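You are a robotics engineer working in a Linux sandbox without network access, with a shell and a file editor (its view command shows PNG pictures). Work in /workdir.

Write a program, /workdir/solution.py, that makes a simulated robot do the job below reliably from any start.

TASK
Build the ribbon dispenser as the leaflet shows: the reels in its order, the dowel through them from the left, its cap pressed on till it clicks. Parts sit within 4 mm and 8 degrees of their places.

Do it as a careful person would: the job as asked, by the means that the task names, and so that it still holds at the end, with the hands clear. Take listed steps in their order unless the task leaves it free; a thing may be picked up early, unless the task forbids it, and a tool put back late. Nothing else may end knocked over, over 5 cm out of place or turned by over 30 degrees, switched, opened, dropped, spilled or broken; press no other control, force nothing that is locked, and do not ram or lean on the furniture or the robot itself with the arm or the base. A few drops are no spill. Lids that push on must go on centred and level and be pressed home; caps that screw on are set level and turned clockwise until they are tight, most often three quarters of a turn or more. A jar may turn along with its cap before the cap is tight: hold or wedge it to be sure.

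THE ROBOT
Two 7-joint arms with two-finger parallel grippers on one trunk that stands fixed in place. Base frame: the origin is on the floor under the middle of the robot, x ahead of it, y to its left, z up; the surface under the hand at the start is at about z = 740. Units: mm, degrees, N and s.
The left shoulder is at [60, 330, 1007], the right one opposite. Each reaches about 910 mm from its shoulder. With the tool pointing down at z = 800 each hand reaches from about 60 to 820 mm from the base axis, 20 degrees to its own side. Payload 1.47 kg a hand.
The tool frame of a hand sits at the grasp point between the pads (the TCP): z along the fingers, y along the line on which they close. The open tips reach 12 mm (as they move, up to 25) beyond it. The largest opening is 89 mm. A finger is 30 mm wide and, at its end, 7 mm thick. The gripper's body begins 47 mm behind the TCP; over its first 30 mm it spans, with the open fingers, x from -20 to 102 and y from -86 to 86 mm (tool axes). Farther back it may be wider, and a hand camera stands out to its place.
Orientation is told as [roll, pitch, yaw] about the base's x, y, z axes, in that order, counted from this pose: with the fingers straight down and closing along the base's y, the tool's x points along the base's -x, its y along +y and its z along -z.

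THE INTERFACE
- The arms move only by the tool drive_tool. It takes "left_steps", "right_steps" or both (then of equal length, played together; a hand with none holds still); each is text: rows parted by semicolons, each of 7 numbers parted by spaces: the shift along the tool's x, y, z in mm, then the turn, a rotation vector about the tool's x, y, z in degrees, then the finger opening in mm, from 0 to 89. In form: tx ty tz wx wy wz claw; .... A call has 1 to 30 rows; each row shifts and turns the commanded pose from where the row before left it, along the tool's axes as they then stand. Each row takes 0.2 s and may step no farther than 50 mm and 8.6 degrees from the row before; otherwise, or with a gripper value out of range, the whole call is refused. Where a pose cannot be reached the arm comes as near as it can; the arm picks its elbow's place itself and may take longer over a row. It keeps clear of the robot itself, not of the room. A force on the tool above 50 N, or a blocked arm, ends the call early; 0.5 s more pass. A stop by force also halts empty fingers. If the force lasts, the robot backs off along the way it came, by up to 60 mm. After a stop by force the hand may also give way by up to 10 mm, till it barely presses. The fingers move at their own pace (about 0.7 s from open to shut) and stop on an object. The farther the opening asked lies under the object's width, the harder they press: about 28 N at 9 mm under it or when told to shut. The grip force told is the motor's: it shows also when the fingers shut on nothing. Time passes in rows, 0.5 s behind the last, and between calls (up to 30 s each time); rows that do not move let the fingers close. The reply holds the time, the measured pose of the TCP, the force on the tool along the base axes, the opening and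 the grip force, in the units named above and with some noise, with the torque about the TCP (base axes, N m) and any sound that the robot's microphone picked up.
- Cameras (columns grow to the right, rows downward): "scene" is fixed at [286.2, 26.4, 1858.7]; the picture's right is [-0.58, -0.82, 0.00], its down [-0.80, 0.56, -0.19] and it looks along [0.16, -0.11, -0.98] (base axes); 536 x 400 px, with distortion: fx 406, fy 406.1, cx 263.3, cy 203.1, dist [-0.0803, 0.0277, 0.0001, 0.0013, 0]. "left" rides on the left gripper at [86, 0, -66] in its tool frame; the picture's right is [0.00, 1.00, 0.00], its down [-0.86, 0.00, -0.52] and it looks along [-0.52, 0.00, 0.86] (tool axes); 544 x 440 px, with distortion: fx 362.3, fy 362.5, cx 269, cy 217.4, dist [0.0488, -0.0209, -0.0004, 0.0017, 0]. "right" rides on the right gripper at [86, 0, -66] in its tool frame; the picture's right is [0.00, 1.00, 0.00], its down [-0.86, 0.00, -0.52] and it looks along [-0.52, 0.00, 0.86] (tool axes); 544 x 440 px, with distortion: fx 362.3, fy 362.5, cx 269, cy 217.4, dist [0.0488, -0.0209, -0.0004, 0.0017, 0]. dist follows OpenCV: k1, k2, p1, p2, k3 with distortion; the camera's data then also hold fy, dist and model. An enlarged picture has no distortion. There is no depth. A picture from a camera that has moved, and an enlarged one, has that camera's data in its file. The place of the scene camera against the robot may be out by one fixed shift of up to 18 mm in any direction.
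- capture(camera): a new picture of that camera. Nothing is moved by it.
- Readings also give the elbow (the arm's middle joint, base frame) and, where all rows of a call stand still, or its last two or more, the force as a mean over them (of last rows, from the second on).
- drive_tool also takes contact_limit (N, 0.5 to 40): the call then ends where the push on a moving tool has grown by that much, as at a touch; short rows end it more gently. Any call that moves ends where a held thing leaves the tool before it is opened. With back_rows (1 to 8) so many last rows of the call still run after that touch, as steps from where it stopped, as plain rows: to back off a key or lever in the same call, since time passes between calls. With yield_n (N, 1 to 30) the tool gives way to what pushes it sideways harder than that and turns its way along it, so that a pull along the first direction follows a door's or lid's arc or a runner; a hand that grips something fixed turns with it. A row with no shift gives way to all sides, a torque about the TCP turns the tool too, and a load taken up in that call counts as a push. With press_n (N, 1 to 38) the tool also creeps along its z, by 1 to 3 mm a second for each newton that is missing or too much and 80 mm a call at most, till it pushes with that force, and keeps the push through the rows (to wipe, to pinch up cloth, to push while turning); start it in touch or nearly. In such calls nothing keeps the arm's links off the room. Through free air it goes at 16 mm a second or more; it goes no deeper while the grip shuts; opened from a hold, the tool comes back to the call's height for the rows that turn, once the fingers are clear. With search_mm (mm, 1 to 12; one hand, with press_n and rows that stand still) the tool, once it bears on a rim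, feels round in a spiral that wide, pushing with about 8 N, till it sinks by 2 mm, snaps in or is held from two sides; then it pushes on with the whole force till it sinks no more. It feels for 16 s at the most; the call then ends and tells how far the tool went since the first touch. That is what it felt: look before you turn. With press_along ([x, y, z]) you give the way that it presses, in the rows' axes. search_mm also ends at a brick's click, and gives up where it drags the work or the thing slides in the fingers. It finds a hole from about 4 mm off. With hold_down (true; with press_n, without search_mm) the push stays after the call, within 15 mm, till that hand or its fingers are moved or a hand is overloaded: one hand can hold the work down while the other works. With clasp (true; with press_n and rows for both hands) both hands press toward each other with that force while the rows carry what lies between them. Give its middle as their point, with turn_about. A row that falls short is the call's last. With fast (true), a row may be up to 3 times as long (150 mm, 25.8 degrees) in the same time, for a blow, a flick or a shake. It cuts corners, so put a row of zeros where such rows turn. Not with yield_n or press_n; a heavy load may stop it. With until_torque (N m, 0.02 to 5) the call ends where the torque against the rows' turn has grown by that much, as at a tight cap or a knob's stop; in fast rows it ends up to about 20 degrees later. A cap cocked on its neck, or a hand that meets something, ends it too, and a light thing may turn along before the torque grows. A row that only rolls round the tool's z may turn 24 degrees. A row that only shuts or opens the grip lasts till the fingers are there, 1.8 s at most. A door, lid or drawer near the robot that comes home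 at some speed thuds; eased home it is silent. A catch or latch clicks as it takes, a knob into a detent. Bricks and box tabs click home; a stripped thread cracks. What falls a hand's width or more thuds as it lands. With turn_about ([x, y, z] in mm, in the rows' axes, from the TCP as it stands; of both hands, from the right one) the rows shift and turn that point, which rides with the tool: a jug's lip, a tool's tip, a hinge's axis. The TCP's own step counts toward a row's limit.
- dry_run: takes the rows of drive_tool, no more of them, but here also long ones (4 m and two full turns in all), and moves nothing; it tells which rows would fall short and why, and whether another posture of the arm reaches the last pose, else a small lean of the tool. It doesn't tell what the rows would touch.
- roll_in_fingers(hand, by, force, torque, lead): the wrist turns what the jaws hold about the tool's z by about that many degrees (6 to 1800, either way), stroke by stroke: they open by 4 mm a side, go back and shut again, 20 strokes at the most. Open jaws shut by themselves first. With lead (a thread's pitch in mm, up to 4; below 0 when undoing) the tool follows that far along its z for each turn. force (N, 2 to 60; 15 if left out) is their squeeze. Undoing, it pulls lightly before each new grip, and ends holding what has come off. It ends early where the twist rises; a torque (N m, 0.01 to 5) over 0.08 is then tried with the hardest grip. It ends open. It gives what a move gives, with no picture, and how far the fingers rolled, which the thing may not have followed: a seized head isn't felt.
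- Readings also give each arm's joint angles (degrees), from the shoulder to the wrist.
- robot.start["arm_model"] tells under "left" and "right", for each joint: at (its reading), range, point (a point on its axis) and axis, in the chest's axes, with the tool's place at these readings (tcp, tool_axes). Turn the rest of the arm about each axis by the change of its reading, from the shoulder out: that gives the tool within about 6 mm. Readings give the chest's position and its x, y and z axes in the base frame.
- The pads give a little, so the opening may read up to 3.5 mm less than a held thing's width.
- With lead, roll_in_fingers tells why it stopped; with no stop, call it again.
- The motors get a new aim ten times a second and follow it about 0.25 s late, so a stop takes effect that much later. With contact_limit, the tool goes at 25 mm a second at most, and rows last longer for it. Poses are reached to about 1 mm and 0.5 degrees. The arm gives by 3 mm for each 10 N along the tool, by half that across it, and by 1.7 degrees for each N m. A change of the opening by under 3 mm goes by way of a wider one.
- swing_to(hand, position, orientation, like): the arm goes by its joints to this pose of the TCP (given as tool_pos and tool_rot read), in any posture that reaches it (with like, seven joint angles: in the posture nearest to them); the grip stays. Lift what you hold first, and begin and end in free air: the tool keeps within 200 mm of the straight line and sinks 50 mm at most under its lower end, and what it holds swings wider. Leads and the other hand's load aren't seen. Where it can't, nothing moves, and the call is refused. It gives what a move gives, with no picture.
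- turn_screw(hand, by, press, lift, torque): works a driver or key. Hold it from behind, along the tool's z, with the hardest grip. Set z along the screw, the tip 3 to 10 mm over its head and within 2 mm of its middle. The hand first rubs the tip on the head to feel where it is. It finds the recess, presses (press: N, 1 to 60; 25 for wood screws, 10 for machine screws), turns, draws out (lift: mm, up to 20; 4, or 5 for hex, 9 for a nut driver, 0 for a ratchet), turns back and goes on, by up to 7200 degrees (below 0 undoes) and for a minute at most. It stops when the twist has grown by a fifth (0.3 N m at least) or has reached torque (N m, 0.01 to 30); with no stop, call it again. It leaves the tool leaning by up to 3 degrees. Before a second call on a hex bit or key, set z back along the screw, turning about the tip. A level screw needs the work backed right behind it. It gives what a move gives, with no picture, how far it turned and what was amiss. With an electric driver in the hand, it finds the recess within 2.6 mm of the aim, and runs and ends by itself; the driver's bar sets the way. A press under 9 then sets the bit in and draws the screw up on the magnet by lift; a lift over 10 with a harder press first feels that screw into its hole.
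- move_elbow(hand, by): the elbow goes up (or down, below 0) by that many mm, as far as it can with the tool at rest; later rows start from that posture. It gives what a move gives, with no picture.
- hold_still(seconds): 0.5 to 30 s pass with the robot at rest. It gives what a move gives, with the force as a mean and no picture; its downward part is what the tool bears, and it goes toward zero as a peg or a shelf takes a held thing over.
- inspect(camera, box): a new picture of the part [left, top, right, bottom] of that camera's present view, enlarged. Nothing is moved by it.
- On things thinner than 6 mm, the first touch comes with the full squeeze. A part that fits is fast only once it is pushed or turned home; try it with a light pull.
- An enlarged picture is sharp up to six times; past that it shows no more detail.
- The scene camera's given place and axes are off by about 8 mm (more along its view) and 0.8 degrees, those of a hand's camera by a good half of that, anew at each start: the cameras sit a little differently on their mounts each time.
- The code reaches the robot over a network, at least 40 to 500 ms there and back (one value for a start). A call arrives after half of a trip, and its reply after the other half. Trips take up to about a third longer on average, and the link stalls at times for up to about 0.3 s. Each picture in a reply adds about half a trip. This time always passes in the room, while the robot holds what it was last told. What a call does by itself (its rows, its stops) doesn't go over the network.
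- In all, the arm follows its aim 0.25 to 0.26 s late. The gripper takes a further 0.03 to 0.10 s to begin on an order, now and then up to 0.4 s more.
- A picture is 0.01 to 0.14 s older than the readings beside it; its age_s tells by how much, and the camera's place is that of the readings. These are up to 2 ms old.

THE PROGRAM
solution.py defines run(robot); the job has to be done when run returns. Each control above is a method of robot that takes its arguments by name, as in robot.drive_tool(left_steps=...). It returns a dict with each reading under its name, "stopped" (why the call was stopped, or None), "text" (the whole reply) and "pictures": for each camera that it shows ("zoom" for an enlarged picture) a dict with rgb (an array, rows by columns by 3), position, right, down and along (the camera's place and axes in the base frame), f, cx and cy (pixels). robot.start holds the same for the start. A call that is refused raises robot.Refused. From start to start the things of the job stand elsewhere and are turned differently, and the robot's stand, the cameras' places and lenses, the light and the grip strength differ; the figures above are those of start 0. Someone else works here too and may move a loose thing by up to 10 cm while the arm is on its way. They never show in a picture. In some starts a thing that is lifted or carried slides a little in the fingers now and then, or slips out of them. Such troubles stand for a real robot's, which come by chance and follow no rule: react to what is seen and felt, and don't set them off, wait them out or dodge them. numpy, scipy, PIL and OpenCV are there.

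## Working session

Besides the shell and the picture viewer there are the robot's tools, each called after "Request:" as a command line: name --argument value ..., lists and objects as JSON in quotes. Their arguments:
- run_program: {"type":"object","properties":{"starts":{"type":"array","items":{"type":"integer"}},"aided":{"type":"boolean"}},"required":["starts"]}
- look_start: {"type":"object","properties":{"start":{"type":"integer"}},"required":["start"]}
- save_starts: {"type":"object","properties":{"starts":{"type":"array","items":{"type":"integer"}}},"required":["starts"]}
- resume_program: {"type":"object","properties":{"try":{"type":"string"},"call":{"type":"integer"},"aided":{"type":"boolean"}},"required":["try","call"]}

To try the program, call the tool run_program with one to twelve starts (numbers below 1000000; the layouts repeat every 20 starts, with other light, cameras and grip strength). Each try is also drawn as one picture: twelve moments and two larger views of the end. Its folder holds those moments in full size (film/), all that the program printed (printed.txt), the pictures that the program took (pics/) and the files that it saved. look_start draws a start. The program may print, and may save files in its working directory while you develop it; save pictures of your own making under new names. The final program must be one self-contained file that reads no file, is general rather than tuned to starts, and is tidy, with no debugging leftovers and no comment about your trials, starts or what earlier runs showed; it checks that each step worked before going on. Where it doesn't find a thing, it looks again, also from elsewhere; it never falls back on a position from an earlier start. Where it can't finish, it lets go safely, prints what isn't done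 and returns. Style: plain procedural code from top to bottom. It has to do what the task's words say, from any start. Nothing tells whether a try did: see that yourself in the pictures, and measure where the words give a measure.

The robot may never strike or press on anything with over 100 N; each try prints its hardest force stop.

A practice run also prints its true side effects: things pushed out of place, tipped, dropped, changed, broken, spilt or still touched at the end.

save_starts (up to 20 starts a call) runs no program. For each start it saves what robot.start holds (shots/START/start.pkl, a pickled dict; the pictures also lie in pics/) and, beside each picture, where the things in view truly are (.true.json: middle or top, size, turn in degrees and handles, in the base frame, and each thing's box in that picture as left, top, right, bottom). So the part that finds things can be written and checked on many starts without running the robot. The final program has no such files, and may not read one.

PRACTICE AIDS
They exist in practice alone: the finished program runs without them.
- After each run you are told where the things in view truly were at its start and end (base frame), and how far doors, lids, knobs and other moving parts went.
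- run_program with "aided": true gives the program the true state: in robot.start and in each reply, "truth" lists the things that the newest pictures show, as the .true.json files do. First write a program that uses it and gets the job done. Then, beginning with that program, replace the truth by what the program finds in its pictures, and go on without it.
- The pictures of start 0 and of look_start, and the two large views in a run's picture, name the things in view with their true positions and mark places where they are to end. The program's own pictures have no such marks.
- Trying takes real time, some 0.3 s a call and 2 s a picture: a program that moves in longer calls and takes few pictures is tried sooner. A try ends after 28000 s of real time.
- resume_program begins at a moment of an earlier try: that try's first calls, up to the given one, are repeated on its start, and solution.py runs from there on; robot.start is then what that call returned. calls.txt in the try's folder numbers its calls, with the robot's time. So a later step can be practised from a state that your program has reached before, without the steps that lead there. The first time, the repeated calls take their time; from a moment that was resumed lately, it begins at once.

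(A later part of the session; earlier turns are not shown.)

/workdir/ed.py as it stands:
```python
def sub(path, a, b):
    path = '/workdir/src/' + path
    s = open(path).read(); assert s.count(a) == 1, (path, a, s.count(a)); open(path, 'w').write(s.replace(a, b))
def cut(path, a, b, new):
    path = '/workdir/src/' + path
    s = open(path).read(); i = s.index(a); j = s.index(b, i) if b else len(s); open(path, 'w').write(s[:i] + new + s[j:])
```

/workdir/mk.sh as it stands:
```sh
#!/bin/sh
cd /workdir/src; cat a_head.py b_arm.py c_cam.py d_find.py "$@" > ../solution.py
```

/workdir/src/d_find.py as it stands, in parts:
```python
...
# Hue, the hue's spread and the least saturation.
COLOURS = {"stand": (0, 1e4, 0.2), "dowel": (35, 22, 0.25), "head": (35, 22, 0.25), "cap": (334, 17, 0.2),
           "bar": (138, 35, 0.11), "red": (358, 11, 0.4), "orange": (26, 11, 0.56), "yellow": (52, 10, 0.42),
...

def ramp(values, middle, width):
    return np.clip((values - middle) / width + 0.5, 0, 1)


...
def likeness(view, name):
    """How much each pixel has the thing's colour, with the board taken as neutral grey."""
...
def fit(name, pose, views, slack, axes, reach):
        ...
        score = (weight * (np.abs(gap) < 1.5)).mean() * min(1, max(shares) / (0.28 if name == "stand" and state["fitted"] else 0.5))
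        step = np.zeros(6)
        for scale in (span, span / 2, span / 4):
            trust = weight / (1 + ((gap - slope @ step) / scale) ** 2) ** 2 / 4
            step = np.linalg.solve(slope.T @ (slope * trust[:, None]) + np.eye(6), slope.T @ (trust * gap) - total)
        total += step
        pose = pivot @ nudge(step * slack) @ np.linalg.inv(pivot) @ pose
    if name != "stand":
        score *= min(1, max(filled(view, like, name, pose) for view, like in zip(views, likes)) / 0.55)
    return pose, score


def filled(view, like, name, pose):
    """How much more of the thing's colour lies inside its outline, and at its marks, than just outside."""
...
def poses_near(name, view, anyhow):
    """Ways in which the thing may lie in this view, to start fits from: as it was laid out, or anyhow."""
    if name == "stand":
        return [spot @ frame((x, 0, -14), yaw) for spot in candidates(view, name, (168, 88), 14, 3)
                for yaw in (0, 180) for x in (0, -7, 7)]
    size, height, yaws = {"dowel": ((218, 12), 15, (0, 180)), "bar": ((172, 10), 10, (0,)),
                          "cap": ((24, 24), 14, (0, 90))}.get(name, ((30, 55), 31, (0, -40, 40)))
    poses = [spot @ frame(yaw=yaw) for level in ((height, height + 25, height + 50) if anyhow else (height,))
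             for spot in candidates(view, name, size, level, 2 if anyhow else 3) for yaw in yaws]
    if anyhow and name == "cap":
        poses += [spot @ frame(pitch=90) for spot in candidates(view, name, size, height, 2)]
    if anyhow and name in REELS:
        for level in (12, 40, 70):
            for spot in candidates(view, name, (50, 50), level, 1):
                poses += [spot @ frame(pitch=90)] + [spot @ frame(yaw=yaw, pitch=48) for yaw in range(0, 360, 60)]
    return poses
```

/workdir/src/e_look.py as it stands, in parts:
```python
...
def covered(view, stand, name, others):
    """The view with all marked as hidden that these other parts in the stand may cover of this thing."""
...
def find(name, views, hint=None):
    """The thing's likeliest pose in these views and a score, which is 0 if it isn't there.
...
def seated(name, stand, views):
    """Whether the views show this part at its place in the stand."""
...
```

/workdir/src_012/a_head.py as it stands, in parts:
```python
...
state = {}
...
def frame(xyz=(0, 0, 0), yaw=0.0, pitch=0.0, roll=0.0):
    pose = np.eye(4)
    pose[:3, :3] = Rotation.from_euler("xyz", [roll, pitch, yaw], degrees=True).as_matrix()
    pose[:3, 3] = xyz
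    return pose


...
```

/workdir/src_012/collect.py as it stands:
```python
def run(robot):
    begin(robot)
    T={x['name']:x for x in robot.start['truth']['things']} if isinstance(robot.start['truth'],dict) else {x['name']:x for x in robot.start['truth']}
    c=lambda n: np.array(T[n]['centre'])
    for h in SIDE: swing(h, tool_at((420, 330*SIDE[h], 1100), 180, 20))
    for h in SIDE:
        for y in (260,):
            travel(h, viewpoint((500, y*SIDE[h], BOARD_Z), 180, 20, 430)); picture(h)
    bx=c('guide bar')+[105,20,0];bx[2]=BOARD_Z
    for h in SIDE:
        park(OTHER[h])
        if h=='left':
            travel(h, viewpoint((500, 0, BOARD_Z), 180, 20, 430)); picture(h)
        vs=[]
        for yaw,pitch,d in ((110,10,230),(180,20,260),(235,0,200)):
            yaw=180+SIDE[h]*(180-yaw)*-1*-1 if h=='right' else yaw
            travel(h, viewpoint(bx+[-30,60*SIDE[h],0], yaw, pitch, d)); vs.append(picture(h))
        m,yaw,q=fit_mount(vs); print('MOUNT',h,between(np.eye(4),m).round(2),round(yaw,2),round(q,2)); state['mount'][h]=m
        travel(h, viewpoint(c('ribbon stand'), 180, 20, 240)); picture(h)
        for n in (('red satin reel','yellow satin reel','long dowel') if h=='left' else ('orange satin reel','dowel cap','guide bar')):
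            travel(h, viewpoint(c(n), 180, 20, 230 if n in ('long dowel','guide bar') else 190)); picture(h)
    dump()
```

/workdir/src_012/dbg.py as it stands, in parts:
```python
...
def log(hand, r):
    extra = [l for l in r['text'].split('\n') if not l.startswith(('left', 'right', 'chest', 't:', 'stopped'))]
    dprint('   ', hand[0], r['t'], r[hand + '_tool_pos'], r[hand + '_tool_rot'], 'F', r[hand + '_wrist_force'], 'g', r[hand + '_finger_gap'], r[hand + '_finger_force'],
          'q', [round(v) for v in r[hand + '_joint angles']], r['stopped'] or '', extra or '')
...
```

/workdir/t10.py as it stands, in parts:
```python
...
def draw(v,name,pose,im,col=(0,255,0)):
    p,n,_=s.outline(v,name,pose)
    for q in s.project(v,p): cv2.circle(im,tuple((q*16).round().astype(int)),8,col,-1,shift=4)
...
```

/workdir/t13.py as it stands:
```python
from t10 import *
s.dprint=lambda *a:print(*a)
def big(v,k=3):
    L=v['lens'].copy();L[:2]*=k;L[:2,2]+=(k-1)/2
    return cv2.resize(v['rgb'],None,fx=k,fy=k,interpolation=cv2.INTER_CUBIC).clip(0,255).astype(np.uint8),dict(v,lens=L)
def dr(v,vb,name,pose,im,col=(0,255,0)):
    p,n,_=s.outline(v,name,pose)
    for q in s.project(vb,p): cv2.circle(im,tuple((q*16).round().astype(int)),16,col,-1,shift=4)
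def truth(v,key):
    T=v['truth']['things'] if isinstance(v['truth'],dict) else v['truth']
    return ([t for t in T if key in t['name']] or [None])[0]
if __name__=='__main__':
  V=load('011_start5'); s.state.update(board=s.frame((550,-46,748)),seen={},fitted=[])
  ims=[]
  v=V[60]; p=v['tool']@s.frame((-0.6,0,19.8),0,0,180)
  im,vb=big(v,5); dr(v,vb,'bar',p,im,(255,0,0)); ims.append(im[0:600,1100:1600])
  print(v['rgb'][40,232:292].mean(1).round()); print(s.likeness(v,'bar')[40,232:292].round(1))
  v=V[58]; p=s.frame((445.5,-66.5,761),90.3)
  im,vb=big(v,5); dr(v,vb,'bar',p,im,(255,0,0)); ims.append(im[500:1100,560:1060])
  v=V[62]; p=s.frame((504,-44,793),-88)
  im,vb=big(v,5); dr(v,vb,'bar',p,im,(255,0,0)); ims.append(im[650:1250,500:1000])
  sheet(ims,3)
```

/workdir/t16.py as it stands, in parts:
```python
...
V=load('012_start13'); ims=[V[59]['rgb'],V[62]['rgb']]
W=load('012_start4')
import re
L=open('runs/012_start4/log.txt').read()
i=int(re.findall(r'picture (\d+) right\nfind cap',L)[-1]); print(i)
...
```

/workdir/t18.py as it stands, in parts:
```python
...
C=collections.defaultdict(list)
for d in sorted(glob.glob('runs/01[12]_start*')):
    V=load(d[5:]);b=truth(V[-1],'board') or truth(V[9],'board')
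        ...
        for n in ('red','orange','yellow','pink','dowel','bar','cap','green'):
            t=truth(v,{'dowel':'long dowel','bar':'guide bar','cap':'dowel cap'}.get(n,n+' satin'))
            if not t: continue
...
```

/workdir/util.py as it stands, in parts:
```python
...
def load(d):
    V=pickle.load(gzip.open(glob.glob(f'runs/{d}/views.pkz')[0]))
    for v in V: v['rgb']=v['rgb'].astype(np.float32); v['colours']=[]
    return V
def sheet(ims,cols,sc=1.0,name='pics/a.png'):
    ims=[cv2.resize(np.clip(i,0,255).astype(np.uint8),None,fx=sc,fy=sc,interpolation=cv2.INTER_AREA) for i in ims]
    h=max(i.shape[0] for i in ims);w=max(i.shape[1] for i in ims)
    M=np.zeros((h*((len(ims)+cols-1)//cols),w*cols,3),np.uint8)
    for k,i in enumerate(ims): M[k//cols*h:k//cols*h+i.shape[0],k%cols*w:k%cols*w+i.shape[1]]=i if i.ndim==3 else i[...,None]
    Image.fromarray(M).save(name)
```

```bash
cd /workdir && cat > p2.py <<'E'
from ed import *
cut('d_find.py','COLOURS = {','def ramp','''COLOURS = {"stand": (0, 1e4, 0.2), "dowel": (35, 22, 0.25), "head": (35, 22, 0.25), "cap": (337, 14, 0.2),
           "bar": (130, 35, 0.105), "red": (0, 8, 0.4), "orange": (27, 11, 0.56), "yellow": (54, 12, 0.42),
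           "green": (124, 30, 0.29), "blue": (216, 22, 0.3), "purple": (275, 22, 0.25), "pink": (335, 15, 0.17)}


''')
sub('d_find.py','in zip(views, likes)) / 0.55)','in zip(views, likes)) / 0.45)')
E
python3 p2.py && ./mk.sh e_look.py dbg.py && cat > t19.py <<'E'
from t13 import *
import re,glob,collections,multiprocessing as mp
cv2.setNumThreads(1)
def key(n): return {'dowel':'long dowel','bar':'guide bar','cap':'dowel cap','stand':'ribbon stand'}.get(n,n+' satin')
def one(d):
    R=[];V=load(d[5:]);b=truth(V[-1],'board') or truth(V[9],'board')
    s.state.update(board=s.frame(b['centre'][:2]+[748]),seen={},fitted=[])
    s.dprint=lambda *a:R.append((d[5:],k)+a)
    L=open(d+'/log.txt').read()
    for m in re.finditer(r'picture (\d+) \w+\nfind (\w+) ([\d.]+) \((\[.*?\]), (\[.*?\])\)\n((?:seated.*\n)*)',L):
        k=int(m[1]);v=V[k];n=m[2]
        if k<11: continue
        if n=='stand':
            if not m[6]: continue
            st=s.frame(eval(m[4]),eval(m[5])[2]);s.state['seen']['stand']=st
            s.state['fitted']=re.findall(r'seated (\w+)',m[6])
            if s.state['fitted']==['dowel']: continue
            for p in s.state['fitted']: s.seated(p,st,[v])
        else:
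            p,sc=s.find(n,[v]);t=truth(v,key(n))
            R[-1]=R[-1]+(None if p is None or not t else (p[:3,3]-t['centre']).round(1),)
    return R
with mp.Pool(4) as P: R=sum(P.map(one,sorted(glob.glob('runs/01[12]_start*'))),[])
C=collections.defaultdict(list)
for r in R:
    if r[2]=='seated': C['seated',r[3]].append((r[4],r[0],r[1]))
    else:
        C['find',r[3]].append((r[5],r[0],r[1]))
        if r[-1] is None or np.abs(r[-1][:2]).max()>2.5 or abs(r[-1][2])>5 or r[4]!='laid out': print(r)
for k,v in C.items(): v.sort();print(k,len(v),[x[0] for x in v[:6]],v[len(v)//2][0],v[0][1:])
E
nproc; time python3 t19.py
```

```text
2
('011_start0', 12, 'find', 'red', 'anyhow', 0.53, ([606.9, 118.8, 759.5], [0.6, 36.3, -88.6]), array([  3.9, -35.2, -21.5]))
('011_start0', 14, 'find', 'red', 'anyhow', 0.91, ([602.2, 154.7, 783.5], [-5.3, 15.5, -86.7]), array([-0.8,  0.7,  2.5]))
('011_start0', 21, 'find', 'orange', 'anyhow', 0.83, ([601.7, -368.5, 772.6], [-0.1, -0.4, 90.1]), array([ 0.7, -0.5, -8.4]))
('011_start0', 29, 'find', 'green', 'laid out', 0.91, ([602.0, 198.2, 773.9], [0.5, -0.2, 89.9]), array([-1. , -0.8, -7.1]))
('011_start0', 51, 'find', 'cap', 'anyhow', 0.0, None, None)
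('011_start0', 52, 'find', 'cap', 'laid out', 1.0, ([446.6, -361.8, 760.8], [-0.0, 0.1, 90.5]), array([ 0.6, -3.8, -3.2]))
('011_start2', 12, 'find', 'red', 'anyhow', 0.51, ([661.9, 151.3, 776.9], [-1.9, -25.4, 99.8]), array([  2.9, -47.7,  -4.1]))
('011_start2', 13, 'find', 'red', 'anyhow', 0.83, ([651.1, 192.4, 825.5], [-6.0, -2.7, 93.0]), array([-7.9, -6.6, 44.5]))
('011_start2', 27, 'find', 'green', 'laid out', 0.96, ([659.4, 243.7, 775.3], [2.9, -0.4, 90.2]), array([ 0.4, -0.3, -5.7]))
('011_start2', 46, 'find', 'dowel', 'anyhow', 0.78, ([356.3, -292.6, 817.6], [-0.1, -3.5, -90.2]), array([-148.7, -440.6,   52.6]))
('011_start2', 47, 'find', 'dowel', 'laid out', 0.99, ([507.1, 153.5, 760.8], [0.0, 0.5, -90.0]), array([ 2.1,  5.5, -4.2]))
('011_start2', 48, 'find', 'dowel', 'laid out', 0.92, ([505.7, 150.4, 758.2], [0.2, 0.6, -89.9]), array([ 0.7,  2.4, -6.8]))
('011_start5', 12, 'find', 'red', 'anyhow', 0.0, None, None)
('011_start5', 18, 'find', 'orange', 'anyhow', 0.38, ([657.2, -295.5, 780.8], [1.2, 2.9, 98.0]), array([-3.8, -0.5, -0.2]))
('011_start5', 29, 'find', 'green', 'anyhow', 0.86, ([659.2, 272.7, 782.5], [-5.5, -0.0, 89.5]), array([0.2, 0.7, 1.5]))
('011_start5', 45, 'find', 'dowel', 'anyhow', 0.51, ([347.6, -387.6, 820.4], [-1.3, -15.4, 88.7]), array([-156.4, -564.6,   55.4]))
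('011_start5', 46, 'find', 'dowel', 'laid out', 1.0, ([505.9, 182.3, 762.1], [-0.2, 0.7, -90.6]), array([ 1.9,  5.3, -2.9]))
('012_start10', 29, 'find', 'green', 'laid out', 0.98, ([654.6, 308.5, 775.2], [-2.4, 0.3, 89.8]), array([ 0.6, -0.5, -5.8]))
('012_start10', 45, 'find', 'dowel', 'laid out', 0.95, ([499.3, 217.5, 759.0], [0.9, 0.6, -90.3]), array([ 0.3,  2.5, -6. ]))
('012_start11', 18, 'find', 'orange', 'laid out', 0.88, ([561.7, -272.3, 772.4], [0.0, -0.5, 91.3]), array([ 0.7, -0.3, -8.6]))
('012_start11', 42, 'find', 'dowel', 'laid out', 0.94, ([400.2, 201.6, 764.5], [1.2, -1.6, -89.2]), array([ 0.2,  2.6, -0.5]))
('012_start13', 28, 'find', 'green', 'anyhow', 0.0, None, None)
('012_start13', 29, 'find', 'green', 'anyhow', 0.88, ([538.4, 32.3, 782.6], [-16.1, 7.6, 102.1]), array([-1.6, -2.7,  6.6]))
('012_start13', 39, 'find', 'purple', 'laid out', 0.88, ([558.9, -286.2, 772.8], [-1.9, 0.3, 90.3]), array([ 0.9, -0.2, -8.2]))
('012_start13', 64, 'find', 'bar', 'laid out', 0.97, ([401.6, -33.9, 762.9], [-8.1, -10.8, 89.6]), array([ -0.4,  16.1, -23.1]))
('012_start13', 65, 'find', 'bar', 'laid out', 0.97, ([401.8, -43.1, 770.4], [-7.5, -12.9, 89.4]), array([ -0.2,   6.9, -15.6]))
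('012_start13', 67, 'find', 'bar', 'laid out', 0.98, ([401.9, -46.9, 776.7], [-1.5, -18.4, 89.4]), array([-0.1,  3.1, -9.3]))
('012_start13', 69, 'find', 'bar', 'laid out', 0.98, ([401.7, -46.4, 777.5], [-1.5, -12.9, 89.5]), array([-0.3,  3.6, -8.5]))
('012_start7', 35, 'find', 'blue', 'laid out', 0.93, ([514.8, -397.5, 775.2], [0.8, -0.9, 91.8]), array([ 0.8,  0.5, -5.8]))
('find', 'red') 20 [0.0, 0.51, 0.53, 0.83, 0.89, 0.91] 0.98 ('011_start5', 12)
('seated', 'red') 117 [0.84, 0.84, 0.86, 0.88, 0.89, 0.89] 0.95 ('011_start2', 22)
('find', 'orange') 19 [0.38, 0.83, 0.88, 0.92, 0.94, 0.95] 0.98 ('011_start5', 18)
('seated', 'orange') 103 [0.83, 0.85, 0.85, 0.88, 0.89, 0.9] 0.96 ('012_start11', 29)
('find', 'yellow') 12 [0.98, 0.98, 0.98, 0.98, 0.99, 0.99] 0.99 ('011_start0', 25)
('seated', 'yellow') 90 [0.75, 0.76, 0.77, 0.79, 0.79, 0.8] 0.89 ('012_start11', 52)
('find', 'green') 15 [0.0, 0.86, 0.88, 0.9, 0.91, 0.94] 0.95 ('012_start13', 28)
('seated', 'green') 78 [0.91, 0.91, 0.92, 0.93, 0.93, 0.93] 0.97 ('011_start2', 30)
('find', 'blue') 13 [0.93, 0.98, 0.99, 0.99, 0.99, 1.0] 1.0 ('012_start7', 35)
('seated', 'blue') 66 [0.71, 0.74, 0.76, 0.77, 0.8, 0.8] 0.89 ('012_start11', 41)
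('find', 'purple') 12 [0.87, 0.88, 0.96, 0.97, 0.97, 0.98] 0.99 ('012_start11', 34)
('seated', 'purple') 54 [0.91, 0.92, 0.92, 0.92, 0.93, 0.94] 0.97 ('012_start10', 40)
('find', 'pink') 16 [0.89, 0.91, 0.92, 0.93, 0.98, 0.98] 0.99 ('012_start3', 38)
('seated', 'pink') 42 [0.7, 0.72, 0.78, 0.79, 0.79, 0.85] 0.92 ('012_start7', 52)
('find', 'dowel') 15 [0.51, 0.78, 0.92, 0.94, 0.95, 0.97] 0.97 ('011_start5', 45)
('seated', 'dowel') 31 [1.0, 1.0, 1.0, 1.0, 1.0, 1.0] 1.0 ('011_start0', 50)
('find', 'cap') 12 [0.0, 1.0, 1.0, 1.0, 1.0, 1.0] 1.0 ('011_start0', 51)
('seated', 'cap') 20 [0.93, 1.0, 1.0, 1.0, 1.0, 1.0] 1.0 ('012_start11', 52)
('find', 'bar') 15 [0.97, 0.97, 0.98, 0.98, 1.0, 1.0] 1.0 ('012_start13', 64)
('seated', 'bar') 10 [-0.04, 0.54, 0.55, 0.56, 0.56, 0.57] 0.57 ('012_start13', 62)
real	2m7.237s
user	3m53.369s
sys	0m14.147s
```

```bash
cd /workdir && grep -h "seated bar" runs/01*/log.txt | cut -c1-60 | head -4; cat > t20.py <<'E'
from t13 import *
import re
def prep(d):
    V=load(d);b=truth(V[-1],'board') or truth(V[9],'board')
    s.state.update(board=s.frame(b['centre'][:2]+[748]),seen={},fitted=[]);return V
def key(n): return {'dowel':'long dowel','bar':'guide bar','cap':'dowel cap','stand':'ribbon stand'}.get(n,n+' satin')
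if __name__=='__main__':
  ims=[]
  for d,k,n in (('011_start0',12,'red'),('011_start2',13,'red'),('011_start5',18,'orange'),('011_start2',46,'dowel'),('012_start13',29,'green')):
    V=prep(d);v=V[k];p,sc=s.find(n,[v]);im=v['rgb'].astype(np.uint8)
    if p is not None: draw(v,n,p,im)
    ims.append(im)
  V=prep('012_start4');v=V[-1];s.state['fitted']=list(s.PLACES)
  m=re.findall(r'find stand [\d.]+ \((\[.*?\]), (\[.*?\])\)',open('runs/012_start4/log.txt').read())[-1]
  st=s.frame(eval(m[0]),eval(m[1])[2]);s.seated('bar',st,[v]);c=s.covered(v,st,'bar',s.PLACES)
  im=v['rgb'].astype(np.uint8);im[c['hidden']>0]//=2;draw(c,'bar',s.state['seen']['bar'],im);ims.append(im)
  print(s.filled(c,s.likeness(v,'bar'),'bar',s.state['seen']['bar']))
  sheet(ims,3,0.9)
E
rm pics/a.png; python3 t20.py
```

```text
seated bar 0.68 [-0.2 -1.7 -2.2 -0.  -0.1  0.1]
seated bar 0.68 [-0.  -1.3 -2.5  0.   0.2  0.4]
seated bar 0.61 [-0.6 -1.8 -1.2  0.   0.3 -0. ]
seated bar 0.54 [-0.2 -1.3 -1.2  0.   0.3 -0.3]
find red anyhow 0.53 ([606.9, 118.8, 759.5], [0.6, 36.3, -88.6])
find red anyhow 0.83 ([651.1, 192.4, 825.5], [-6.0, -2.7, 93.0])
find orange anyhow 0.38 ([657.2, -295.5, 780.8], [1.2, 2.9, 98.0])
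find dowel anyhow 0.78 ([356.3, -292.6, 817.6], [-0.1, -3.5, -90.2])
find green anyhow 0.88 ([538.4, 32.3, 782.6], [-16.1, 7.6, 102.1])
seated bar 0.64 [-0.5 -1.1 -0.9  0.  -0.   0.1]
0.8375784
```

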